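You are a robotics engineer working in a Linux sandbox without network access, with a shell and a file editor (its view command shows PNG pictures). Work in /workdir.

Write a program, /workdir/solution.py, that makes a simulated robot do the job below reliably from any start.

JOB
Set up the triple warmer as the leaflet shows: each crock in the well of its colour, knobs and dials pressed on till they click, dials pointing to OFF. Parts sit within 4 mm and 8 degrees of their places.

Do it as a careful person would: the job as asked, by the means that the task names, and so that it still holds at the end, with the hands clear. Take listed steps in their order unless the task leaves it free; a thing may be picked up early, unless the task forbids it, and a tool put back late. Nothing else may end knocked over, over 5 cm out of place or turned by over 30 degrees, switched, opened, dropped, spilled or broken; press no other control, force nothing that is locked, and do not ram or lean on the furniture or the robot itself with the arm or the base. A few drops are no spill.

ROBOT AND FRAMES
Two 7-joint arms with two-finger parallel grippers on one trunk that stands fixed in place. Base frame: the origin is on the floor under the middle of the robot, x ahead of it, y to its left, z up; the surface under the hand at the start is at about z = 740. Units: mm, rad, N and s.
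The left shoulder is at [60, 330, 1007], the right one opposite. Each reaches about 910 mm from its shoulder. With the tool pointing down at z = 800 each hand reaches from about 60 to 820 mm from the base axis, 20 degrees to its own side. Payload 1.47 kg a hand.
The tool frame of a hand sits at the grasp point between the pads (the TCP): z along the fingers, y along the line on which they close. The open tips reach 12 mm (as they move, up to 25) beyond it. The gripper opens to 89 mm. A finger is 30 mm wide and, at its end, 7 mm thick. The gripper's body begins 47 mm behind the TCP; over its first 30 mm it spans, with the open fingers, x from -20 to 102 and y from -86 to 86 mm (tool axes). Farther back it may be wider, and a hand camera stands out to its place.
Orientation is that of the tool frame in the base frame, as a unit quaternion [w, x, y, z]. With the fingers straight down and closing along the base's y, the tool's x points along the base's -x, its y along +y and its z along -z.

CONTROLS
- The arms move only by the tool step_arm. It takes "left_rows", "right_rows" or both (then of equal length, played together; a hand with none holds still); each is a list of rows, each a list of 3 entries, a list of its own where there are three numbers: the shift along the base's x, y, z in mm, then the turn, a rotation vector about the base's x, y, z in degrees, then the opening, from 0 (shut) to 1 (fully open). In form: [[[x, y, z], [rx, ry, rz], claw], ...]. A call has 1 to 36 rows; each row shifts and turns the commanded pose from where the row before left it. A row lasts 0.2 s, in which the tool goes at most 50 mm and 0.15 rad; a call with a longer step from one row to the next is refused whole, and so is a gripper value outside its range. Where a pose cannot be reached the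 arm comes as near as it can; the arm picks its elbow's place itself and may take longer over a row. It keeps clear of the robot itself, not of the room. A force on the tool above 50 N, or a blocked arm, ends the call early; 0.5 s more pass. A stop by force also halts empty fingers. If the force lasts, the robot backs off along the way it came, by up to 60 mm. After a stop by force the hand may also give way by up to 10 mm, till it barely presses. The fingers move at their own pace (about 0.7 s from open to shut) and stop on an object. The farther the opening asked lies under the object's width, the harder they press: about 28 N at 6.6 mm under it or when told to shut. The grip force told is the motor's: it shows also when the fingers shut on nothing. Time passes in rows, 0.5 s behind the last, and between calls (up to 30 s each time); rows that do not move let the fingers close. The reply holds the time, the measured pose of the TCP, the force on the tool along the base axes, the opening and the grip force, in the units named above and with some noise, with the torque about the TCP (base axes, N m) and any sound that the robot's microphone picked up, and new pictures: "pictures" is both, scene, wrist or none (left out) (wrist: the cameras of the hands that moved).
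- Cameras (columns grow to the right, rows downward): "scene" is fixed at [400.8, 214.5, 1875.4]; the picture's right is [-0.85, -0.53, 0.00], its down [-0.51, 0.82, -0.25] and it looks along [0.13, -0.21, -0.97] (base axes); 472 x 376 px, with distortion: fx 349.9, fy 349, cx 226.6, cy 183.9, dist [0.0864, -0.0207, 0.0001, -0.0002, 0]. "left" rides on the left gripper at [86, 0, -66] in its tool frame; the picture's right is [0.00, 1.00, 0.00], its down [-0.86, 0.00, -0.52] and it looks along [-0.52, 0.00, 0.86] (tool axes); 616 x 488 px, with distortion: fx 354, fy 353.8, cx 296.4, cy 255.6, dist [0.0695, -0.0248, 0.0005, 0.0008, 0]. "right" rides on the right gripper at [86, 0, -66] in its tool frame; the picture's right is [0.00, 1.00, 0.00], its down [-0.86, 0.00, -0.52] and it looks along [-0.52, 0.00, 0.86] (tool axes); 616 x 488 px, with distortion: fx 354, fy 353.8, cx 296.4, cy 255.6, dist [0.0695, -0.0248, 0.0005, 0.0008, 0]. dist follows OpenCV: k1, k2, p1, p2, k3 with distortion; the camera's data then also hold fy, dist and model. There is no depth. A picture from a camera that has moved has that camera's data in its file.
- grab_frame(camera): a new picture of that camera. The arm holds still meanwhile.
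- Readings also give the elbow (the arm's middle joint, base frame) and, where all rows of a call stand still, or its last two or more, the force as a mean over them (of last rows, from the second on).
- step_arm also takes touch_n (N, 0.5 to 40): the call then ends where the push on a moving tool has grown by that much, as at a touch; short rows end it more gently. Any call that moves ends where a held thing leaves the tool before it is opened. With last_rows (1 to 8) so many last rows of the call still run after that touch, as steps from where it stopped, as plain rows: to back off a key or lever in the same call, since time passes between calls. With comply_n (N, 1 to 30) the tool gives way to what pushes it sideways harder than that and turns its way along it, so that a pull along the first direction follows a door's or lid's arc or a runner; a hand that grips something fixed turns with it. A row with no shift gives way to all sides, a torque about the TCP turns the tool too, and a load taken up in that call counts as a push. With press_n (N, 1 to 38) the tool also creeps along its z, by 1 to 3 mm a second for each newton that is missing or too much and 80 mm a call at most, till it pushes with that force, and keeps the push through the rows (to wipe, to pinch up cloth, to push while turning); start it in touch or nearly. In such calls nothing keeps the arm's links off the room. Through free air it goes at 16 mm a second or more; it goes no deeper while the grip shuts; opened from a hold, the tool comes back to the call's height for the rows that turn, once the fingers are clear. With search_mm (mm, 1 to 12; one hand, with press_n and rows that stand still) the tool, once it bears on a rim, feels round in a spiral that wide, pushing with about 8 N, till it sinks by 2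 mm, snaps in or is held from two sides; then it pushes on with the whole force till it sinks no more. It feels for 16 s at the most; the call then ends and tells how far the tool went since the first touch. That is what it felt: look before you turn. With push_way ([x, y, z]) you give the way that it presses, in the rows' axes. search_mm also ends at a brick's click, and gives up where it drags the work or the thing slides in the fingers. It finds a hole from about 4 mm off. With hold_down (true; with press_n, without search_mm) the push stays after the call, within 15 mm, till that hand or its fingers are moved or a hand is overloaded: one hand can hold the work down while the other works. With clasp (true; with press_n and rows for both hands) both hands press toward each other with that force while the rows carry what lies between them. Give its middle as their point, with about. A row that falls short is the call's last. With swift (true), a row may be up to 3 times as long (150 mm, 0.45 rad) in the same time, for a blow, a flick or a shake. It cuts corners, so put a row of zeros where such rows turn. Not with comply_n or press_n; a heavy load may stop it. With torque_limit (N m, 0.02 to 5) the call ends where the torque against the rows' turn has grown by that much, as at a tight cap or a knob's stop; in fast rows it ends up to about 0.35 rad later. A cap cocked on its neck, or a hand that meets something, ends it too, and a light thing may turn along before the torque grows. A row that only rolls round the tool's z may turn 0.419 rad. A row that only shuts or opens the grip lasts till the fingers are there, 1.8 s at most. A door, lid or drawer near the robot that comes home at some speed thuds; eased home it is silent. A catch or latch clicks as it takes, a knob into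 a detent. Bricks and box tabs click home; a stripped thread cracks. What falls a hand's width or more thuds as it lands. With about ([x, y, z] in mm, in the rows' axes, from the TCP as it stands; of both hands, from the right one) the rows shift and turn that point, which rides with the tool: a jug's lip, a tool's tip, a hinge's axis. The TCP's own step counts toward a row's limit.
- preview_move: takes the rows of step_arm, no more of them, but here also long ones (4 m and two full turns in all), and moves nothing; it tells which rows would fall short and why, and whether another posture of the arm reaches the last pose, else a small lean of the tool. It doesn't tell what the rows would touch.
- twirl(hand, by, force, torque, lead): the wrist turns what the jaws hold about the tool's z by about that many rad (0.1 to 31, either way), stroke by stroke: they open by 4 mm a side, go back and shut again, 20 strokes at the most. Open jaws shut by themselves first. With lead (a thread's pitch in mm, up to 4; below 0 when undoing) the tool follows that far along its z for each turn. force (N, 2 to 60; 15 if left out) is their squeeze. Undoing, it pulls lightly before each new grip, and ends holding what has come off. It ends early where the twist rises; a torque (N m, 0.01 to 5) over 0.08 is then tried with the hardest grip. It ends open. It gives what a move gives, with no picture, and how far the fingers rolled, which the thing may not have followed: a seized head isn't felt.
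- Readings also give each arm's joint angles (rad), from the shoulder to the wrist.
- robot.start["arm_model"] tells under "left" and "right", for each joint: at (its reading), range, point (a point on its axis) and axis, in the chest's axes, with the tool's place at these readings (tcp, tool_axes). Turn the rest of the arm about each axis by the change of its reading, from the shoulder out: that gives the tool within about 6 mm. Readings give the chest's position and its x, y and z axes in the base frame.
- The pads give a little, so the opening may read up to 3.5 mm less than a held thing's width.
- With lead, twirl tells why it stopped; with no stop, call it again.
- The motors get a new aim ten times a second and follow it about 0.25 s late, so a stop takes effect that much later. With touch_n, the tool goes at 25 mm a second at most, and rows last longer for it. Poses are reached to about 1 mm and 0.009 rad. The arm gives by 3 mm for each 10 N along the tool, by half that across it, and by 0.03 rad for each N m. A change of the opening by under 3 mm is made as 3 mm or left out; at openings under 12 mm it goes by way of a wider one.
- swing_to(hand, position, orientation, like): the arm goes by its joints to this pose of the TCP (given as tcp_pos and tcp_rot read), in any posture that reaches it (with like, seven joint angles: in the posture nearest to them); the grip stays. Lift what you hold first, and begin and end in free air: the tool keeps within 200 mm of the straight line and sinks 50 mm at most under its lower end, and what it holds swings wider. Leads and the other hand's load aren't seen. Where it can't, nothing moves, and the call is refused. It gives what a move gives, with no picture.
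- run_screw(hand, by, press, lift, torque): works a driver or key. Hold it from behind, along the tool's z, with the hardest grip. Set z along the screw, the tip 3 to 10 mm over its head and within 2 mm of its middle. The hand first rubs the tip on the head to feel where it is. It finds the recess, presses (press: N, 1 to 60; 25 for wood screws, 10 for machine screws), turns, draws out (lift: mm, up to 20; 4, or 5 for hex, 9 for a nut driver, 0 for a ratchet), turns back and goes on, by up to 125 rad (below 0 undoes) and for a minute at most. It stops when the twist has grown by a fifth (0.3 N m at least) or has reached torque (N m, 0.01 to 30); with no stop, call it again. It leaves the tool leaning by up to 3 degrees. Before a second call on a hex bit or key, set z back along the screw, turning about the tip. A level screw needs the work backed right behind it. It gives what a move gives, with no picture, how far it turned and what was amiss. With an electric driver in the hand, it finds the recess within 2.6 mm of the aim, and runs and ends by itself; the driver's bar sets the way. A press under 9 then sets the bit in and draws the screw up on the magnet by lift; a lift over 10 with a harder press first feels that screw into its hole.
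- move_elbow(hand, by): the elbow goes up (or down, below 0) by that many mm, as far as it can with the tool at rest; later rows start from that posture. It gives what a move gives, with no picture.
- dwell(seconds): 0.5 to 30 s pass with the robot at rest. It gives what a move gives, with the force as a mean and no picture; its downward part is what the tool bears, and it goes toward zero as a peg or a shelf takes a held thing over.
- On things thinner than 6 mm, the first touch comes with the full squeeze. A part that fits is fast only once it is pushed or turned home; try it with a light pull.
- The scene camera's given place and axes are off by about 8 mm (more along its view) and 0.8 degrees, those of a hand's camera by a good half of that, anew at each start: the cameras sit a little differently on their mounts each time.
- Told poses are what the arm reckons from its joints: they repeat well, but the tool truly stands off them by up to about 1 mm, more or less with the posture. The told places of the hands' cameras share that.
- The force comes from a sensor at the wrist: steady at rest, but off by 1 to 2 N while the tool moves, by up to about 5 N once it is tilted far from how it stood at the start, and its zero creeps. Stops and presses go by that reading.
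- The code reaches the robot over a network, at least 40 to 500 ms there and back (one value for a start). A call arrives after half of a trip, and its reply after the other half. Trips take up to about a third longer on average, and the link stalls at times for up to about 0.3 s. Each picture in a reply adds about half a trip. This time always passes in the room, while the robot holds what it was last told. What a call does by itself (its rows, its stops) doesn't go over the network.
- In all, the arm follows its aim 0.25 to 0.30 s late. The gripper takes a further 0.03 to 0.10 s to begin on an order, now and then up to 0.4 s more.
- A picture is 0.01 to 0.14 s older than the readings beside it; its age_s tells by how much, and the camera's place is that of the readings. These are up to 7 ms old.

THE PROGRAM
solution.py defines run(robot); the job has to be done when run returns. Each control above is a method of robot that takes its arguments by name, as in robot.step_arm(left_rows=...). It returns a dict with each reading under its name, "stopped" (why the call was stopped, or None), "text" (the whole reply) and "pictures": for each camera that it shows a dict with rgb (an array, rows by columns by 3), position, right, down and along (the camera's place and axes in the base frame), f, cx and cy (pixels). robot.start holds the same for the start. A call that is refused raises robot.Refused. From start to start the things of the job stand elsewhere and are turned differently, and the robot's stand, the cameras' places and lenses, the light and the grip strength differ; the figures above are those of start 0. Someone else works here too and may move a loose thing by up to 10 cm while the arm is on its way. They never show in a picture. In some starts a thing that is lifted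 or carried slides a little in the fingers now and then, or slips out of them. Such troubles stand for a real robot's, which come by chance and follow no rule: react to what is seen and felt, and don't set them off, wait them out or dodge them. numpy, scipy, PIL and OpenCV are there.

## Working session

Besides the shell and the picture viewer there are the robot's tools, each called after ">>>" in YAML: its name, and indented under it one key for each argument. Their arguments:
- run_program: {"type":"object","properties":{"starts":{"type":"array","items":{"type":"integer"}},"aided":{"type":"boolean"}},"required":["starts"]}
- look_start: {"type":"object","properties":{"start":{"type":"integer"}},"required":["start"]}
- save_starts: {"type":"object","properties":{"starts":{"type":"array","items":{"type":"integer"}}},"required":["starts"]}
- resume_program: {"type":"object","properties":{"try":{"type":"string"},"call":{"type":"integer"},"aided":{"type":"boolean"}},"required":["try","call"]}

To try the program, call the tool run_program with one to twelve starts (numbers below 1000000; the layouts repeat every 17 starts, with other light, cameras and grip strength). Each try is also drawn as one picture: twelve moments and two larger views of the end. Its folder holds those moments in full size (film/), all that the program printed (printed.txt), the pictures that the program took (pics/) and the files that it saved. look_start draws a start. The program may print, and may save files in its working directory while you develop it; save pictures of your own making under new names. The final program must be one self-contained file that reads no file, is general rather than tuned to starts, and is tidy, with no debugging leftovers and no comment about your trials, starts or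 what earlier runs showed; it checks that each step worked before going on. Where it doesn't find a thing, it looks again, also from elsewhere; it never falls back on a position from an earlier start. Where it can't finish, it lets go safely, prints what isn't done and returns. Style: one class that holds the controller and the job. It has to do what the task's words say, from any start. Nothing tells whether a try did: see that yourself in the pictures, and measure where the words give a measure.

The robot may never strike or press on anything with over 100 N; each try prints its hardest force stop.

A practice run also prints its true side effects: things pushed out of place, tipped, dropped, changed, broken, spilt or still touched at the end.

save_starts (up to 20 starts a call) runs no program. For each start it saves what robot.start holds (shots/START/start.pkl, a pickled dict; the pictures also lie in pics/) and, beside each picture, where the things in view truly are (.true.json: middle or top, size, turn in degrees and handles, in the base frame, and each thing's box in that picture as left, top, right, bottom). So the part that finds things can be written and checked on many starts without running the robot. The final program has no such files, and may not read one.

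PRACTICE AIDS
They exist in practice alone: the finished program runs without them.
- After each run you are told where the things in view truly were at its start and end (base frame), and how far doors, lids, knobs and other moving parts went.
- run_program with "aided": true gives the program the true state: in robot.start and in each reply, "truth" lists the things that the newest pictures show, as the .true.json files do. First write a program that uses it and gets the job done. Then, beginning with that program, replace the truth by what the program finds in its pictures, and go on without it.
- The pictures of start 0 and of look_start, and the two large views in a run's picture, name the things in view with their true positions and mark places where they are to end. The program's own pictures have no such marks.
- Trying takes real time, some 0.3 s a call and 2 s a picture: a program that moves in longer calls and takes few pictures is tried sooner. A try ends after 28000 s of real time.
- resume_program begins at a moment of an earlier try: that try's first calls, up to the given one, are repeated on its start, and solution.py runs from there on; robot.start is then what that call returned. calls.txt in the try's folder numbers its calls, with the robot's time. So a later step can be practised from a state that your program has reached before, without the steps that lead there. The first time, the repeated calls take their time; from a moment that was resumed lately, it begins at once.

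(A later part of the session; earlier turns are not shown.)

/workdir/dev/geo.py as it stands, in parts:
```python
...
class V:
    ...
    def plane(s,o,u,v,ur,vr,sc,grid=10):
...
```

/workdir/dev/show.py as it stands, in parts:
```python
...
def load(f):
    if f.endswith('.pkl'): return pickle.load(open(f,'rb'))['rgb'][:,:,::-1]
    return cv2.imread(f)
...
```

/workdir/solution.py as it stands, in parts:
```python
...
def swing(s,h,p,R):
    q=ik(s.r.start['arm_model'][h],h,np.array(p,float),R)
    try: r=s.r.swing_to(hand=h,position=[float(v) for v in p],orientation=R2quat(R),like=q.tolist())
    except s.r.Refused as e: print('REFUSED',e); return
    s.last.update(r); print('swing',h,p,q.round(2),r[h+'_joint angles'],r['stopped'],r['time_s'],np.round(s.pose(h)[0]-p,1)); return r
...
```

```bash
cd /workdir; grep -n "heard" runs/006_start1/printed.txt | cut -c1-200; grep -n "REFUSED" -B1 runs/006_start1/printed.txt | cut -c1-200 | head -9; cat runs/006_start1/calls.txt | awk '{printf "%s:%s:%s ", $1,$2,substr($4,1,2)}' | cut -c1-2400
```

```text
32-swing right [420, -330, 1000] [-0.   -0.39  0.    2.33 -0.    1.2  -0.  ] [0.017, -0.389, -0.017, 2.328, -0.003, 1.204, 0.005] None 53.5 [ 0.5 -0.4  0.2]
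33:REFUSED it found no way there; nothing moved
--
84-swing left [420, 330, 1000] [ 0.   -0.39  0.    2.33 -0.    1.2   0.  ] [0.002, -0.393, -0.003, 2.33, 0.002, 1.204, -0.003] None 128.1 [0.  0.2 0.8]
85:REFUSED it found no way there; nothing moved
--
103-swing left [420, 330, 1000] [ 0.   -0.39  0.    2.33 -0.    1.2   0.  ] [0.003, -0.394, -0.003, 2.334, 0.0, 1.197, -0.003] None 161.6 [0.4 0.2 0. ]
104:REFUSED it found no way there; nothing moved
1:3.5:sw 2:8.1:sw 3:9.3:st 4:10.3:st 5:12.0:st 6:13.2:st 7:14.9:sw 8:17.0:sw 9:17.1:gr 10:17.2:gr 11:19.8:sw 12:19.9:gr 13:22.1:sw 14:24.3:sw 15:25.1:st 16:25.9:st 17:26.8:st 18:27.6:st 19:28.4:st 20:29.2:st 21:30.0:st 22:31.3:st 23:31.4:gr 24:32.6:st 25:33.8:st 26:33.9:gr 27:36.0:sw 28:37.2:st 29:38.5:st 30:39.7:st 31:41.4:st 32:43.5:sw 33:45.6:sw 34:45.7:gr 35:45.8:gr 36:48.4:sw 37:48.5:gr 38:51.2:sw 39:51.3:gr 40:53.5:sw 41:56.9:st 42:57.7:st 43:58.5:st 44:59.3:st 45:60.1:st 46:61.0:st 47:61.8:st 48:62.7:st 49:63.5:st 50:64.3:st 51:65.1:st 52:65.9:st 53:66.7:st 54:66.8:gr 55:68.5:st 56:69.7:st 57:69.8:gr 58:72.0:sw 59:74.0:st 60:75.0:st 61:76.4:st 62:78.0:st 63:79.2:st 64:81.5:sw 65:83.6:sw 66:83.7:gr 67:83.8:gr 68:86.4:sw 69:86.5:gr 70:88.7:sw 71:90.9:sw 72:92.7:st 73:93.6:st 74:94.5:st 75:95.4:st 76:96.3:st 77:97.3:st 78:98.2:st 79:99.1:st 80:100.0:st 81:101.1:st 82:101.2:gr 83:102.4:st 84:103.8:st 85:103.9:gr 86:105.3:sw 87:107.5:sw 88:108.9:st 89:110.0:st 90:112.1:st 91:113.7:st 92:114.9:st 93:117.1:sw 94:119.2:sw 95:119.3:gr 96:119.5:gr 97:122.0:sw 98:122.1:gr 99:125.7:sw 100:125.7:gr 101:128.1:sw 102:131.7:st 103:132.6:st 104:133.5:st 105:134.5:st 106:135.5:st 107:135.6:gr 108:136.8:st 109:138.2:st 110:138.3:gr 111:141.4:sw 112:142.7:st 113:143.8:st 114:145.2:st 115:147.6:st 116:150.7:sw 117:152.9:sw 118:153.0:gr 119:153.1:gr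 120:155.7:sw 121:155.8:gr 122:159.3:sw 123:159.4:gr 124:161.6:sw 125:165.1:st 126:166.5:st 127:167.3:st 128:168.1:st 129:168.9:st 130:169.7:st 131:170.5:st 132:171.3:st 133:172.1:st 134:172.9:st 135:173.9:st 136:174.8:st 137:175.6:st 138:176.3:st 139:176.4:gr 140:178.5:st 141:179.9:st 142:180.0:gr 143:182.8:sw 144:184.0:st 145:185.2:st 146:186.7:st 147:188.3:st 148:191.1:sw 149:193.2:sw 150:193.3:gr 151:193.4:gr 152:196.0:sw 153:196.1:gr 154:198.8:sw 155:198.9:gr 156:201.1:sw 157:205.6:sw 158:206.6:st 159:208.9:st 160:209.0:gr 161:210.2:st 162:211.7:st 163:211.7:gr 164:214.0:st 165:214.0:gr 
```

```bash
cd /workdir; cat > dev/g3.py <<'E'
from geo import *
R='runs/005_start1/'
o=[450,-200,960]
ims=[V(R+f'grip{k}.pkl').plane(o,[-1,0,0],[0,0,1],(-110,110),(-40,310),2.3,20) for k in (0,1,2,3)]
a=np.hstack(ims)
R='runs/006_start1/'
def side(n,z,lo,hi,y=20):
    sg=np.sign(y); return V(R+n+'.pkl').plane([450,y,z],[sg,0,0],[0,0,1],(-56,56),(lo,hi),4.5,10)
b=np.hstack([side('rest_side2',1020,-90,20),side('crock_side',1030,-90,20),side('lid_side',1000,-90,20,-20),side('knob_side2',1000,-90,20,-20)])
w=min(a.shape[1],b.shape[1]); cv2.imwrite('dev/a.jpg',np.vstack([a[:,:w],b[:,:w]]))
# wall
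def ray(v,uv):
    p=v.pic; K=np.array([[p['f'],0,p['cx']],[0,p['fy'],p['cy']],[0,0,1]]); x=cv2.undistortPoints(np.array([[uv]],float),K,np.array(p['dist']))[0,0]; return v.R@np.r_[x,1]
def tri(l):
    A=0;b=0
    for v,uv in l:
        d=ray(v,(615-uv[0],487-uv[1])); d/=np.linalg.norm(d); M=np.eye(3)-np.outer(d,d); A=A+M; b=b+M@v.p
    return np.linalg.solve(A,b)
a,b=V('runs/005_start1/wall0.pkl'),V('runs/005_start1/wall1.pkl')
print('sill corner low',tri([(a,(1013-616,1163-976)),(b,(1748-1232,1238-976))]),'top',tri([(a,(1014-616,1142-976)),(b,(1749-1232,1219-976))]))
print('table corner',tri([(a,(842-616,1312-976)),(b,(1546-1232,1413-976))]))
print('glass corner',tri([(a,(916-616,1058-976)),(b,(1623-1232,1145-976))]))
E
python3 dev/g3.py
```

```text
sill corner low [504.43 553.95 999.13] top [ 503.65  552.45 1025.26]
table corner [245.36 601.15 736.  ]
glass corner [ 372.58  695.46 1134.67]
```

View /workdir/dev/a.jpg

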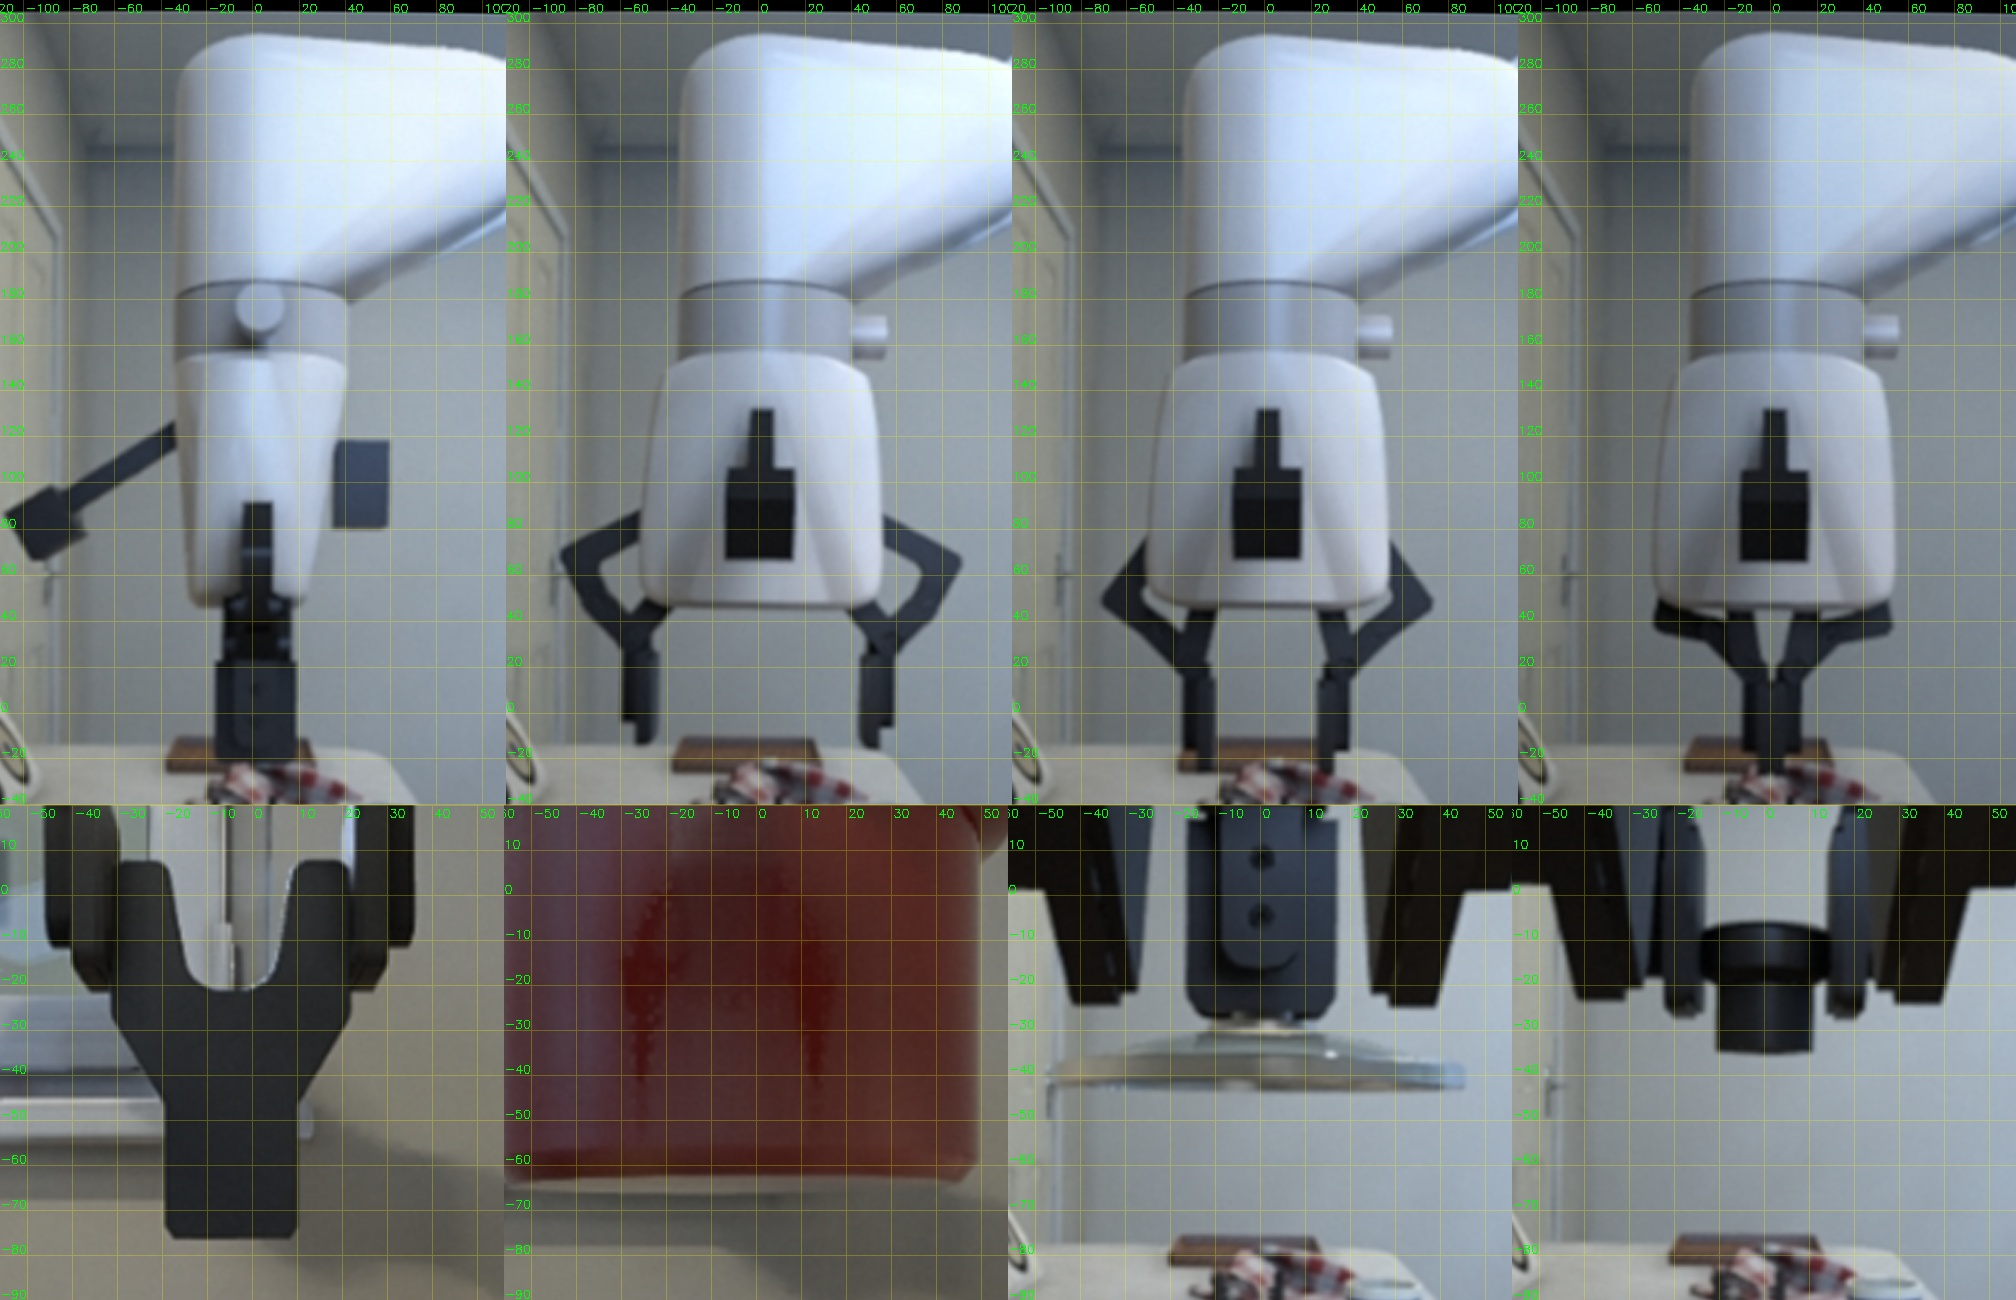

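```bash
mkdir -p /workdir/src; cd /workdir/src; cat > a_geometry.py <<'E'
"""Sets up the triple warmer in the leaflet's order: lid rests, dials, crocks, lids, knobs, spoon cup.

The hand cameras are calibrated on the warmer's deck.  Parts are found and measured by fitting
their outlines to pictures.  Grips are chosen so that the arm reaches both the part and its seat
without touching anything; where no such grip exists, the part is set down on the way.

Units are mm, N and degrees (joints: rad).  Poses are 4 x 4 matrices, often stacked.
"""
import itertools
from types import SimpleNamespace as Record

import cv2
import numpy as np
from scipy.ndimage import maximum_filter
from scipy.spatial.transform import Rotation

# ---------------------------------------------------------------------------------------------
# Poses
# ---------------------------------------------------------------------------------------------

UP = np.array([0.0, 0.0, 1.0])


def unit(vectors):
    vectors = np.asarray(vectors, float)
    return vectors / np.maximum(np.linalg.norm(vectors, axis=-1, keepdims=True), 1e-9)


def shift(x=0.0, y=0.0, z=0.0):
    offsets = np.stack(np.broadcast_arrays(x, y, z), -1)
    poses = np.tile(np.eye(4), offsets.shape[:-1] + (1, 1))
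    poses[..., :3, 3] = offsets
    return poses


def turn(axis, degrees):
    """Rotation about the axis 'x', 'y' or 'z'."""
    angle = np.radians(degrees)
    i, j = {"x": (1, 2), "y": (2, 0), "z": (0, 1)}[axis]
    poses = np.tile(np.eye(4), np.shape(angle) + (1, 1))
    poses[..., i, i] = poses[..., j, j] = np.cos(angle)
    poses[..., j, i], poses[..., i, j] = np.sin(angle), -np.sin(angle)
    return poses


def twist(step):
    """Pose from a shift followed by a rotation vector (six numbers)."""
    pose = shift(*step[:3])
    pose[:3, :3] = Rotation.from_rotvec(step[3:], degrees=True).as_matrix()
    return pose


def untwist(pose):
    return np.r_[pose[:3, 3], Rotation.from_matrix(pose[:3, :3]).as_rotvec(degrees=True)]


def inverse(poses):
    return np.linalg.inv(poses)


def carry(poses, points):
    """The points as the poses place them."""
    return np.asarray(points, float) @ np.swapaxes(poses[..., :3, :3], -1, -2) + poses[..., None, :3, 3]


def spot(pose, x=0.0, y=0.0, z=0.0):
    return pose[..., :3, :3] @ np.array([x, y, z], float) + pose[..., :3, 3]


def angle_between(a, b):
    return np.degrees(np.arccos(np.clip(np.sum(unit(a) * unit(b), -1), -1, 1)))


def heading(vector):
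    return np.degrees(np.arctan2(vector[..., 1], vector[..., 0]))


def wrapped(degrees, period=360):
    return (degrees + period / 2) % period - period / 2


# ---------------------------------------------------------------------------------------------
# Solids, for keeping clear of things
# ---------------------------------------------------------------------------------------------

def box(xs, ys, zs):
    limits = np.array([xs, ys, zs], float)
    return Record(round=False, middle=limits.mean(1), half=np.ptp(limits, axis=1) / 2)


def tube(inner, outer, low, high):
    radii = (inner, outer) if inner else (-outer, outer)
    limits = np.array([radii, (low, high)], float)
    return Record(round=True, middle=limits.mean(1), half=np.ptp(limits, axis=1) / 2)


def distances(solids, points):
    """Signed distance from points to the nearest of some solids, all in one frame."""
    nearest = np.full(points.shape[:-1], np.inf, np.float32)
    x, y, z = np.moveaxis(points, -1, 0)
    for solid in solids:
        coordinates = (np.hypot(x, y), z) if solid.round else (x, y, z)
        excess = [np.abs(c - m) - h for c, m, h in zip(coordinates, solid.middle, solid.half)]
        outside = np.sqrt(sum(np.maximum(e, 0) ** 2 for e in excess))
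        nearest = np.minimum(nearest, outside + np.minimum(np.maximum.reduce(excess), 0))
    return nearest


def clearance(centres, radii, obstacles, enough=30.0):
    """Least gap between each set of balls and the obstacles, which are pairs of pose and solids."""
    gaps = np.full(centres.shape[:-2], enough)
    if not centres.size:
        return gaps
    flat = centres.reshape(-1, *centres.shape[-2:])
    middles = flat.mean(0)
    spreads = np.linalg.norm(flat - middles, axis=-1).max(0) + radii + enough
    for pose, solids in obstacles:
        into = inverse(pose)
        near = distances(solids, carry(into, middles)) < spreads
        if near.any():
            gap = distances(solids, carry(into, centres[..., near, :])) - radii[near]
            gaps = np.minimum(gaps, gap.min(-1))
    return gaps


# ---------------------------------------------------------------------------------------------
# The arms and grippers
# ---------------------------------------------------------------------------------------------

HANDS = ("left", "right")
SIDE = {"left": 1, "right": -1}
SHOULDER = {hand: np.array([60.0, 330.0 * side, 1007.0]) for hand, side in SIDE.items()}
UPPER_ARM, FOREARM = np.array([52.5, 0.0, 293.0]), np.array([-77.5, 0.0, 342.5])
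WRIST_OFFSET, WRIST_TO_TCP = 76.0, 247.0
FULL_OPENING = 89.0
CAMERA_AT = np.array([86.0, 0.0, -66.0])
CAMERA_LEAN = 31.1
POINT_DOWN = turn("x", 180)


def joint_signs(hand):
    """The left arm's rolling joints count the other way round."""
    return np.where(np.arange(7) % 2, 1, -SIDE[hand])


def arm_frames(hand, joints):
    """Frames of the elbow, the wrist and the tool at these joint angles."""
    q = np.moveaxis(np.degrees(joints * joint_signs(hand)), -1, 0)
    elbow = shift(*SHOULDER[hand]) @ turn("z", q[0]) @ turn("y", q[1]) @ turn("z", q[2]) @ shift(*UPPER_ARM)
    wrist = elbow @ turn("y", q[3]) @ shift(*FOREARM) @ turn("z", q[4]) @ turn("y", q[5])
    return elbow, wrist, wrist @ shift(-WRIST_OFFSET, 0, WRIST_TO_TCP) @ turn("z", q[6] + 180)


def posture(hand, tools):
    """Joint angles that reach tool poses with the elbow upright, and the strain of each.

    The strain grows toward full stretch, joint limits and the straight wrist; it is infinite
    where the pose is out of comfortable reach.
    """
    upper, fore = np.linalg.norm(UPPER_ARM), np.linalg.norm(FOREARM)
    upper_lean, fore_lean = np.arctan2(UPPER_ARM[0], UPPER_ARM[2]), np.arctan2(FOREARM[0], FOREARM[2])
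    flange = tools @ turn("z", 180)
    root = spot(tools, z=-WRIST_TO_TCP) - SHOULDER[hand]
    inward = -np.einsum("...ij,...i->...j", flange[..., :2, :2], root[..., :2])
    q7 = np.arctan2(-inward[..., 1], inward[..., 0])
    for _ in range(10):
        offset = np.cos(q7)[..., None] * flange[..., :3, 0] - np.sin(q7)[..., None] * flange[..., :3, 1]
        wrist = root + WRIST_OFFSET * offset
        out, stretch = np.hypot(wrist[..., 0], wrist[..., 1]), np.linalg.norm(wrist, axis=-1)
        bend = np.arccos(np.clip((stretch ** 2 - upper ** 2 - fore ** 2) / (2 * upper * fore), -1, 1))
        q1 = np.arctan2(wrist[..., 1], wrist[..., 0])
        q2 = (np.arctan2(out, wrist[..., 2]) - upper_lean
              - np.arctan2(fore * np.sin(bend), upper + fore * np.cos(bend)))
        q4 = bend + upper_lean - fore_lean
        rest = turn("y", -np.degrees(q2 + q4)) @ turn("z", -np.degrees(q1)) @ flange
        q5, q6 = np.arctan2(rest[..., 1, 2], rest[..., 0, 2]), np.arccos(np.clip(rest[..., 2, 2], -1, 1))
        last, q7 = q7, np.arctan2(rest[..., 2, 1], -rest[..., 2, 0])
    loads = np.array([(stretch - 560) / 80, (0.8 - q6) / 0.45, (q6 - 2.0) / 0.6, (np.abs(q7) - 1.6) / 1.2,
                      (np.abs(q5) - 0.9) / 0.8, (q4 - 2.5) / 0.4, (230 - out) / 110, (np.abs(q1) - 1.0) / 0.5])
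    reached = (loads.max(0) < 1) & (np.abs(q7 - last) < 0.01)
    strain = np.where(reached, (np.maximum(loads, 0) ** 2).sum(0), np.inf)
    return np.stack([q1, q2, 0 * q1, q4, q5, q6, q7], -1) * joint_signs(hand), strain


def arm_balls(hand, joints):
    elbow, wrist, tool = arm_frames(hand, joints)
    fore = [spot(elbow) + part * (spot(wrist) - spot(elbow)) for part in (0.25, 0.5, 0.75)]
    centres = [spot(elbow, x=-UPPER_ARM[0]), spot(elbow), *fore, spot(wrist), spot(tool, z=-WRIST_TO_TCP)]
    return np.stack(centres, -2), np.array([62.0, 66, 66, 60, 55, 62, 46])


def tip_reach(opening):
    """How far the fingertips stand beyond the TCP; they move on an arc."""
    return np.sqrt(55.0 ** 2 - (opening / 2 - 9) ** 2) - 30.2


def finger_balls(opening):
    """Rows of centre and radius, in the tool frame."""
    half, tip = opening / 2, tip_reach(opening)
    balls = [(x, half + y, tip, 0) for x in (-15, 0, 15) for y in (0, 7)]
    balls += [(x, half + 3.5, tip - z, 3.5) for x in (-11.5, 0, 11.5) for z in (3.5, 12, 22, 32)]
    balls += [(x, half + 7, tip - z, 6.5) for x in (-4, 4) for z in (16, 26, 36)]
    balls += [(0, half + y, tip - z, 10) for y, z in ((11, 47), (22, 55), (34, 62), (45, 69))]
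    return np.array([(x, side * y, z, r) for x, y, z, r in balls for side in (1, -1)])


GRIPPER_BODY = np.array(
    [(x, y, -58, 13) for x in (-11, 11) for y in (-40, -20, 0, 20, 40)]
    + [(0, y, -92, 31) for y in (-24, 0, 24)] + [(0, y, -130, 39) for y in (-12, 12)]
    + [(0, 0, -170, 52), (0, 0, -205, 44), (-44, 0, -93, 25), (-44, 0, -108, 22),
       (93, 0, -80, 21), (70, 0, -98, 10), (50, 0, -112, 10)], float)


def gripper_balls(opening):
    return np.vstack([finger_balls(opening), GRIPPER_BODY])


E
cat > b_vision.py <<'E'
# ---------------------------------------------------------------------------------------------
# Pictures
# ---------------------------------------------------------------------------------------------

def make_view(picture, hand, opening, mount):
    """A picture with its camera's pose, its edge maps and the mask of what the fingers leave free."""
    told = shift(*picture["position"])
    told[:3, :3] = Rotation.from_matrix(np.c_[picture["right"], picture["down"], picture["along"]]).as_matrix()
    view = Record(hand=hand, told=told, eye=told @ mount, centre=(picture["cx"], picture["cy"]),
                  focal=(picture["f"], picture.get("fy", picture["f"])), dist=picture.get("dist", np.zeros(5)))
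    view.rgb = cv2.GaussianBlur(picture["rgb"].astype(np.float32), (0, 0), 0.8)
    level = np.log(view.rgb + 25)
    grey = level.mean(2, keepdims=True)
    view.tone = grey + 2.5 * (level - grey)
    dx, dy = (cv2.Sobel(view.tone, cv2.CV_32F, *order, scale=0.125) for order in ((1, 0), (0, 1)))
    xx, yy, xy = (dx * dx).sum(2), (dy * dy).sum(2), (dx * dy).sum(2)
    view.faint = 0.02 + 1.5 * float(np.sqrt(np.median(xx + yy)))
    view.edges = np.dstack([xx - yy, 2 * xy]) / (xx + yy + view.faint ** 2)[..., None]

    view.tool = told @ inverse(shift(*CAMERA_AT) @ turn("y", -CAMERA_LEAN) @ turn("z", 90))
    mask_fingers(view, opening)
    return view


def mask_fingers(view, opening):
    view.free = np.zeros(view.rgb.shape[:2], np.float32)
    view.free[4:-4, 4:-4] = 1
    half, tip = opening / 2, tip_reach(opening)
    pieces = [(16, (-0.5, 8.5), (-1, 45)), (12, (0, 15), (8, 45)), (15, (2, 24), (36, 56)), (8, (8, 55), (46, 75))]
    for side, (width, across, back) in itertools.product((1, -1), pieces):
        corners = [(x, side * (half + y), tip - z) for x in (-width, width) for y in across for z in back]
        pixels = project(view, carry(view.tool, corners))
        cv2.fillConvexPoly(view.free, cv2.convexHull(np.int32(pixels)), 0)
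    view.opening = opening


def project(view, points):
    local = (points - view.eye[:3, 3]) @ view.eye[:3, :3]
    depth = np.maximum(local[..., 2], 1.0)
    x, y = np.clip(local[..., 0] / depth, -1.6, 1.6), np.clip(local[..., 1] / depth, -1.6, 1.6)
    k1, k2, p1, p2 = view.dist[:4]
    square = x * x + y * y
    gain = 1 + square * (k1 + k2 * np.minimum(square, 1.5))
    u = x * gain + 2 * p1 * x * y + p2 * (square + 2 * x * x)
    v = y * gain + 2 * p2 * x * y + p1 * (square + 2 * y * y)
    return np.stack([u * view.focal[0] + view.centre[0], v * view.focal[1] + view.centre[1]], -1)


def sample(image, pixels):
    grid = np.float32(pixels).reshape(-1, pixels.shape[-2], 2)
    if not grid.size:
        return np.zeros(pixels.shape[:-1] + image.shape[2:], np.float32)
    return cv2.remap(image, grid, None, cv2.INTER_LINEAR).reshape(pixels.shape[:-1] + image.shape[2:])


def in_picture(view, points, tangents):
    """Pixels of contour points, the contour's normals there, and which of them the picture shows."""
    pixels = project(view, points)
    along = unit(project(view, points + 0.2 * tangents) - pixels)
    return pixels, np.stack([along[..., 1], -along[..., 0]], -1), sample(view.free, pixels) > 0.99


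def edge_support(view, points, tangents):
    """For each contour point, how clearly an edge of its direction lies there (up to 1), and if it shows."""
    pixels, normals, shown = in_picture(view, points, tangents)
    nx, ny = np.moveaxis(normals, -1, 0)
    edges = sample(view.edges, pixels)
    return (edges[..., 0] * (nx * nx - ny * ny) + edges[..., 1] * 2 * nx * ny) * shown, shown


def find_edges(view, points, tangents, reach):
    """The edge pixel across each contour point, within a reach in pixels, with normal and weight."""
    pixels, normals, shown = in_picture(view, points, tangents)
    offsets = np.arange(-reach - 1, reach + 1.1, 0.5)
    tones = sample(view.tone, pixels[:, None] + offsets[:, None] * normals[:, None])
    slopes, offsets = np.linalg.norm(tones[:, 2:] - tones[:, :-2], axis=-1), offsets[1:-1]
    peaks = (slopes[:, 1:-1] >= slopes[:, :-2]) & (slopes[:, 1:-1] > slopes[:, 2:])
    appeal = peaks * np.sqrt(slopes[:, 1:-1]) * np.exp(-(offsets[1:-1] / reach) ** 2)
    best, rows = appeal.argmax(1) + 1, np.arange(len(points))
    before, peak, after = (slopes[rows, best + k] for k in (-1, 0, 1))
    exact = offsets[best] + np.clip(0.25 * (after - before) / (2 * peak - before - after + 1e-9), -0.25, 0.25)
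    found = pixels + exact[:, None] * normals
    weights = shown * peaks.any(1) * peak ** 2 / (peak ** 2 + view.faint ** 2) * (sample(view.free, found) > 0.99)
    return found, normals, weights


def pixel_rates(view, points, normals, frame):
    """How far the points move across their contour in the picture for each twist of their frame."""
    nudged = project(view, points[:, None] + 0.1 * np.eye(3)) - project(view, points)[:, None]
    rates = np.einsum("nij,nj->ni", nudged, normals) / 0.1
    return np.c_[rates @ frame[:3, :3], np.radians(np.cross(points - frame[:3, 3], rates)) @ frame[:3, :3]]


def fit(outline, frame, views, slack, reaches=(8, 6, 4, 3, 2, 2)):
    """Moves a frame until the outline that it carries lies on the pictures' edges.

    outline(eye) gives points and tangents as seen from an eye, all in the frame.
    slack is how far each of the frame's six twists is expected to be off.
    """
    stiffness, step = np.diag(1 / np.square(slack, dtype=float)), np.zeros(6)
    for reach in reaches:
        current = frame @ twist(step)
        rates, misses, weights = [], [], []
        for view in views:
            points, tangents = placed_outline(outline, current, view)
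            found, normals, weight = find_edges(view, points, tangents, reach)
            rates.append(pixel_rates(view, points, normals, current))
            misses.append(np.sum((found - project(view, points)) * normals, 1))
            weights.append(weight)
        step += robust_step(np.vstack(rates), np.hstack(misses), np.hstack(weights), reach, stiffness, step)
    return frame @ twist(step)


def robust_step(rates, misses, weights, reach, stiffness, so_far):
    step = np.zeros(len(so_far))
    for scale in reach * np.array([1.0, 0.5, 0.3, 0.25]):
        trust = weights / (1 + ((misses - rates @ step) / scale) ** 2) ** 2
        step = np.linalg.solve(rates.T * trust @ rates + stiffness, rates.T * trust @ misses - stiffness @ so_far)
    return step


def placed_outline(outline, frame, view):
    points, tangents = outline(spot(inverse(frame) @ view.eye))
    return carry(frame, points), tangents @ frame[:3, :3].T


def support(outline, frame, views):
    """Mean edge support of the outline in each view; NaN where too little of it shows."""
    scores = []
    for view in views:
        values, shown = edge_support(view, *placed_outline(outline, frame, view))
        scores.append(values.sum() / shown.sum() if shown.size and shown.mean() > 0.4 else np.nan)
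    return np.array(scores)


def circle(radius, z=0.0, x=0.0, y=0.0):
    angles = np.linspace(0, 2 * np.pi, int(20 + 1.2 * radius), endpoint=False)
    ring = np.c_[np.cos(angles), np.sin(angles), 0 * angles]
    return ring * radius + (x, y, z), np.cross(UP, ring)


def line(start, end, spacing=3.0):
    start, end = np.array(start, float), np.array(end, float)
    count = max(2, int(np.linalg.norm(end - start) / spacing))
    points = start + (np.arange(count)[:, None] + 0.5) / count * (end - start)
    return points, np.tile(unit(end - start), (count, 1))


def joined(curves):
    return np.vstack([curve[0] for curve in curves]), np.vstack([curve[1] for curve in curves])


def plan_grid(middle, half, cell):
    """Points of a level grid; rows run along x and columns along y."""
    xs, ys = (np.arange(m - h, m + h, cell) for m, h in zip(middle[:2], half))
    return np.stack([*np.meshgrid(xs, ys, indexing="ij"), np.full((len(xs), len(ys)), middle[2])], -1)


def plan_edges(view, grid):
    """The picture's edge map, laid out on a level grid, and where the picture covers the grid."""
    pixels = project(view, grid)
    edges, covered = sample(view.edges, pixels), sample(view.free, pixels)
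    angle = np.arctan2(edges[..., 1], edges[..., 0]) / 2
    normal = np.dstack([np.cos(angle), np.sin(angle)])
    across_rows, across_columns = (np.sum(np.gradient(pixels, axis=axis) * normal, -1) for axis in (0, 1))
    angle = 2 * np.arctan2(across_columns, across_rows)
    strength = np.linalg.norm(edges, axis=-1) * covered
    return np.float32(np.dstack([np.cos(angle), np.sin(angle)]) * strength[..., None]), covered


def plan_support(edges, covered, curve, cell):
    """Mean edge support of a level curve put on every grid point, and the share of it that shows."""
    points, tangents = curve
    half = int(np.abs(points[:, :2]).max() / cell) + 2
    rows, columns = np.int32(np.round(points[:, :2] / cell) + half).T
    angle = 2 * np.arctan2(tangents[:, 0], -tangents[:, 1])
    sums = []
    for image, values in ((edges[..., 0], np.cos(angle)), (edges[..., 1], np.sin(angle)), (covered, 1.0)):
        kernel = np.zeros((2 * half + 1,) * 2, np.float32)
        np.add.at(kernel, (rows, columns), values / len(points))
        sums.append(cv2.filter2D(np.ascontiguousarray(image), -1, kernel, borderType=cv2.BORDER_CONSTANT))
    return (sums[0] + sums[1]) / np.maximum(sums[2], 0.6), sums[2]


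def colour_of(rgb):
    """'red', 'green' or 'cream', for the colours of the crocks and their wells."""
    red, green, blue = np.median(rgb.reshape(-1, 3), 0) + 1
    return "red" if red > 1.6 * green else "green" if green > 1.12 * red else "cream"


E
cat > c_models.py <<'E'
# ---------------------------------------------------------------------------------------------
# The warmer.  Its frame lies in the middle of the deck, x toward the slots, y toward OFF.
# ---------------------------------------------------------------------------------------------

TABLE_Z, DECK_HEIGHT = 740.0, 68.0
STATIONS = {"red": 120.0, "cream": 0.0, "green": -120.0}
WELL_X, SLOT_X, SHAFT_X, POCKET = 13.0, 81.0, -69.0, (-62.5, -60.0)
RING = joined([circle(54.45), circle(44.9)])
DECK = joined(
    [circle(radius, 0, WELL_X, y) for y in STATIONS.values() for radius in (54.45, 44.9)]
    + [line((SLOT_X + x, y - 15, 0), (SLOT_X + x, y + 15, 0)) for y in STATIONS.values() for x in (-6.8, 6.8)]
    + [line((x, -183, 0), (x, 183, 0), 6) for x in (-95, 95)]
    + [line((-93, y, 0), (93, y, 0), 6) for y in (-185, 185)]
    + [circle(17.8, 0, *POCKET)])
WARMER_SOLIDS = [box((-95, 95), (-185, 185), (-DECK_HEIGHT, 0))]


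def deck_outline(eye):
    return DECK


def locate_deck(views):
    """The warmer's rough frame from its three coloured rings, or None."""
    cell = 2.0
    grid = plan_grid((600, 0, TABLE_Z + DECK_HEIGHT), (350, 480), cell)
    rings = np.max([plan_support(*plan_edges(view, grid), RING, cell)[0] for view in views], 0)
    rings = maximum_filter(rings, 3)
    options = []
    for yaw in range(-40, 41, 2):
        step = np.int32(np.round(spot(turn("z", yaw), y=STATIONS["red"])[:2] / cell))
        row = (np.roll(rings, step, (0, 1)) + rings + np.roll(rings, -step, (0, 1))) / 3
        best = np.unravel_index(row.argmax(), row.shape)
        options.append((row[best], shift(*grid[best]) @ turn("z", yaw) @ shift(-WELL_X)))
    score, frame = max(options, key=lambda option: option[0])
    for name in ("red", "green"):
        band = carry(frame, circle(50, 0, WELL_X, STATIONS[name])[0])
        pixels = [project(view, band) for view in views]
        seen = np.vstack([sample(view.rgb, at)[sample(view.free, at) > 0.99] for view, at in zip(views, pixels)])
        if not len(seen) or colour_of(seen) != name:
            return None
    return frame if score > 0.3 else None


def calibrate(frame, views):
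    """Fits the deck and the camera's error on its mount together; returns the deck's frame and the mount."""
    stiffness = np.diag(1 / np.square([30, 30, 3, 0.05, 0.05, 5, 5, 5, 5, 0.5, 0.5, 0.5]))
    step = np.zeros(12)
    for reach in (16, 14, 12, 10, 8, 6, 4, 3, 2, 2, 2):
        current, mount = frame @ twist(step[:6]), twist(step[6:])
        rates, misses, weights = [], [], []
        for view in views:
            view.eye = view.told @ mount
            points, tangents = placed_outline(deck_outline, current, view)
            found, normals, weight = find_edges(view, points, tangents, reach)
            rates.append(np.c_[pixel_rates(view, points, normals, current), -pixel_rates(view, points, normals, view.eye)])
            misses.append(np.sum((found - project(view, points)) * normals, 1))
            weights.append(0.2 * weight)
        step += robust_step(np.vstack(rates), np.hstack(misses), np.hstack(weights), reach, stiffness, step)
    return frame @ twist(step[:6]), twist(step[6:])


E
cat > /workdir/dev/survey.py <<'E'
import pickle
class S:
    def __init__(s,robot):
        s.robot=robot; s.state=dict(robot.start); s.log=[]; s.truth={}
        s.obstacles=[(np.eye(4),[box((-500,2000),(-2000,2000),(0,880)),box((-500,2000),(470,2000),(0,2000))])]
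    def take(s,r):
        s.state.update(r)
        for t in r.get('truth') or []: s.truth[(t['name'],tuple(t['centre']))]=t
        if r['stopped']: print('STOP',r['stopped'])
        return r
    def swing(s,h,T):
        q,c=posture(h,T); x,y,z,w=Rotation.from_matrix(T[:3,:3]).as_quat()
        try: s.take(s.robot.swing_to(hand=h,position=T[:3,3].tolist(),orientation=[w,x,y,z],like=q.tolist()))
        except s.robot.Refused as e: print('REFUSED',e,h,T[:3,3],q,c); return
        print(h,T[:3,3].round(),np.round(c,2),np.abs(q-s.state[h+'_joint angles']).max().round(2),s.state['time_s'])
    def snap(s,h,tag):
        a=s.state[h+'_tcp_pos']; s.take(s.robot.dwell(seconds=.5)); r=s.take(s.robot.grab_frame(camera=h)); p=r['pictures'][h]
        s.log.append(dict(tag=tag,hand=h,pic=p,opening=s.state[h+'_opening'],q=s.state[h+'_joint angles']))
        return make_view(p,h,s.state[h+'_opening'],np.eye(4))
    def viewpoints(s,h,target,dist):
        yaw,tilt,aim=np.array(list(itertools.product(range(-165,166,15),range(-15,61,15),(31,16)))).T
        R=turn('z',yaw)@turn('y',-tilt)@POINT_DOWN
        T=shift(*target)@R@shift(*CAMERA_AT*0)@shift(dist*np.sin(np.radians(aim)),0,-dist*np.cos(np.radians(aim)))@shift(*-CAMERA_AT)
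        q,c=posture(h,T); g=gripper_balls(0); a,r=arm_balls(h,q)
        ok=np.isfinite(c)&(clearance(carry(T,g[:,:3]),g[:,3],s.obstacles)>5)&(clearance(a,r,s.obstacles)>5)
        return T[ok],q[ok],(c+(aim!=31)*.3)[ok],unit(spot(T,*CAMERA_AT)-target)[ok]
def run(robot):
    s=S(robot); s.take(robot.start)
    s.take(robot.step_arm(left_rows=[[[0,0,0],[0,0,0],0]],right_rows=[[[0,0,0],[0,0,0],0]]))
    park={h:shift(400,SIDE[h]*330,1080)@turn('y',-15)@POINT_DOWN for h in HANDS}
    for h in HANDS: s.swing(h,park[h])
    vs=[]
    for h in HANDS:
        s.swing(h,shift(520,SIDE[h]*150,1090)@turn('y',-38)@POINT_DOWN); vs.append(s.snap(h,'look'))
    W=locate_deck(vs); print('deck',None if W is None else untwist(W).round(1))
    if W is not None:
      for h in HANDS: s.swing(h,park[h])
      s.obstacles=[(W,[box((-900,2000),(-2000,2000),(-800,70)),box((-900,2000),(540,2000),(-800,2000)),box((170,900),(-300,300),(0,260))])]
      for h in HANDS:
        sg=SIDE[h]
        T,q,c,d=s.viewpoints(h,spot(W,0,sg*60),230); pick=[]
        for k in range(5):
            if pick: gain=np.min([np.linalg.norm(T[:,:3,:3]-T[i,:3,:3],axis=(1,2)) for i in pick],0)
            else: gain=0
            pick.append(int(np.argmax(gain-.5*c-np.maximum(0,angle_between(d,UP)-40)/20)))
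        vs=[]
        for i in sorted(pick,key=lambda i:q[i,6]): s.swing(h,T[i]); vs.append(s.snap(h,'cal'))
        W2,M=calibrate(W,vs); print('cal',h,untwist(W2).round(2),untwist(M).round(2),support(deck_outline,W2,vs).round(2))
        for x,y in [(-150,130),(-130,390),(110,390),(130,170)]:
            T,q,c,d=s.viewpoints(h,spot(W,x,sg*y,-60),350)
            i=np.argmin(c+angle_between(d,UP)/10+.3*np.abs(q[:,6])); s.swing(h,T[i]); s.snap(h,'over')
        s.swing(h,park[h])
    pickle.dump(dict(log=s.log,truth=list(s.truth.values())),open('survey.pkl','wb'))
E
cd /workdir; cat src/a_*.py src/b_*.py src/c_*.py dev/survey.py > solution.py; cat > dev/t1.py <<'E'
import sys; sys.path.insert(0,'.')
from solution import *
import time
np.set_printoptions(precision=2,suppress=True)
for s in range(17):
    d=pickle.load(open(f'shots/{s}/start.pkl','rb')); t=time.time()
    vs=[make_view(d['pictures'][h],h,89,np.eye(4)) for h in HANDS]
    W=locate_deck(vs); print(s,None if W is None else untwist(W),round(time.time()-t,2), [ (spot(arm_frames(h,np.array(d[h+'_joint angles']))[2])-d[h+'_tcp_pos']) for h in HANDS], spot(vs[0].tool)-d['left_tcp_pos'])
T=shift(500,100,900)@turn('z',40)@turn('y',-20)@POINT_DOWN
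for h in HANDS: q,c=posture(h,T); print(q,c,np.abs(arm_frames(h,q)[2]-T).max())
ims=[]
for n,op in [('005_start1/gripr2',44.5),('005_start1/gripr3',0),('003_start1/w1',89)]:
    p=pickle.load(open(f'runs/{n}.pkl','rb')); v=make_view(p,'left',op,np.eye(4)); im=p['rgb'][:,:,::-1].copy(); im[...,2][v.free<.5]=160; ims.append(im)
cv2.imwrite('dev/a.jpg',np.hstack(ims))
E
python3 dev/t1.py
```

```text
0 None 0.23 [array([-0.26, -0.07, -0.03]), array([ 0.09, -0.1 , -0.02])] [ 0.33 -0.5   0.74]
1 [507.  -4. 808.   0.   0.   0.] 0.17 [array([ 0.16, -0.09, -0.11]), array([ 0.03, -0.32,  0.03])] [0.51 0.48 0.72]
2 None 0.16 [array([ 0.13, -0.09, -0.31]), array([ 0.06,  0.11, -0.33])] [ 0.37 -0.32  0.49]
3 [ 497. -108.  808.    0.    0.    0.] 0.15 [array([ 0.09, -0.22,  0.01]), array([-0.11, -0.33, -0.37])] [-0.82 -0.82  0.71]
4 [645.  92. 808.   0.   0.   0.] 0.16 [array([ 0.01, -0.21, -0.51]), array([ 0.14, -0.06, -0.08])] [-1.4  -0.05  0.57]
5 None 0.15 [array([ 0.01, -0.17,  0.09]), array([-0.02,  0.03, -0.66])] [-0.81  1.1   0.52]
6 [661.03  -1.09 808.     0.     0.    -4.  ] 0.15 [array([ 0.17, -0.09, -0.65]), array([-0.02, -0.59, -0.78])] [0.23 0.54 0.47]
7 None 0.16 [array([-0.07,  0.01, -0.46]), array([-0.14,  0.21, -0.24])] [-1.37 -0.93  0.31]
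8 [621.07  98.64 808.     0.     0.     6.  ] 0.17 [array([ 0.01, -0.07, -0.19]), array([ 0.18, -0.41, -0.44])] [-1.53  0.93  0.59]
9 [603.01 -94.45 808.     0.     0.     2.  ] 0.16 [array([0.28, 0.11, 0.25]), array([-0.31,  0.  , -0.5 ])] [-0.13 -0.94  0.66]
10 None 0.17 [array([-0.02, -0.06, -1.05]), array([-0.07, -0.08, -0.59])] [-0.16 -0.76  0.38]
11 [601.  44. 808.   0.   0.   0.] 0.16 [array([-0.12,  0.11, -0.77]), array([0.12, 0.06, 0.26])] [ 0.6  -1.33 -1.27]
12 [705.03  38.91 808.     0.     0.    -4.  ] 0.16 [array([-0.57,  0.33, -0.5 ]), array([ 0.15,  0.32, -0.2 ])] [-1.29  1.17  0.62]
13 [503. -10. 808.   0.   0.   0.] 0.16 [array([ 0.26, -0.05, -0.45]), array([ 0.09, -0.27, -0.69])] [-0.19 -0.64  0.72]
14 [653.  44. 808.   0.   0.   0.] 0.16 [array([-0.18,  0.03, -0.11]), array([ 0.52, -0.54,  0.  ])] [-0.89 -0.85  0.35]
15 [569.01 -55.55 808.     0.     0.    -2.  ] 0.16 [array([ 0.08,  0.13, -0.43]), array([-0.21, -0.3 , -0.19])] [ 0.52 -0.03  0.33]
16 None 0.16 [array([ 0.03, -0.22, -0.12]), array([-0.19, -0.21, -0.25])] [-1.16  0.72  0.56]
[ 0.6   0.11  0.    2.15 -0.46  0.83  1.6 ] 8.003382320092187e-06 1.4987399481469765e-05
[ 0.78  0.34  0.    1.93 -0.05  0.53  0.12] 0.36257982452119736 8.623267774510168e-06
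```

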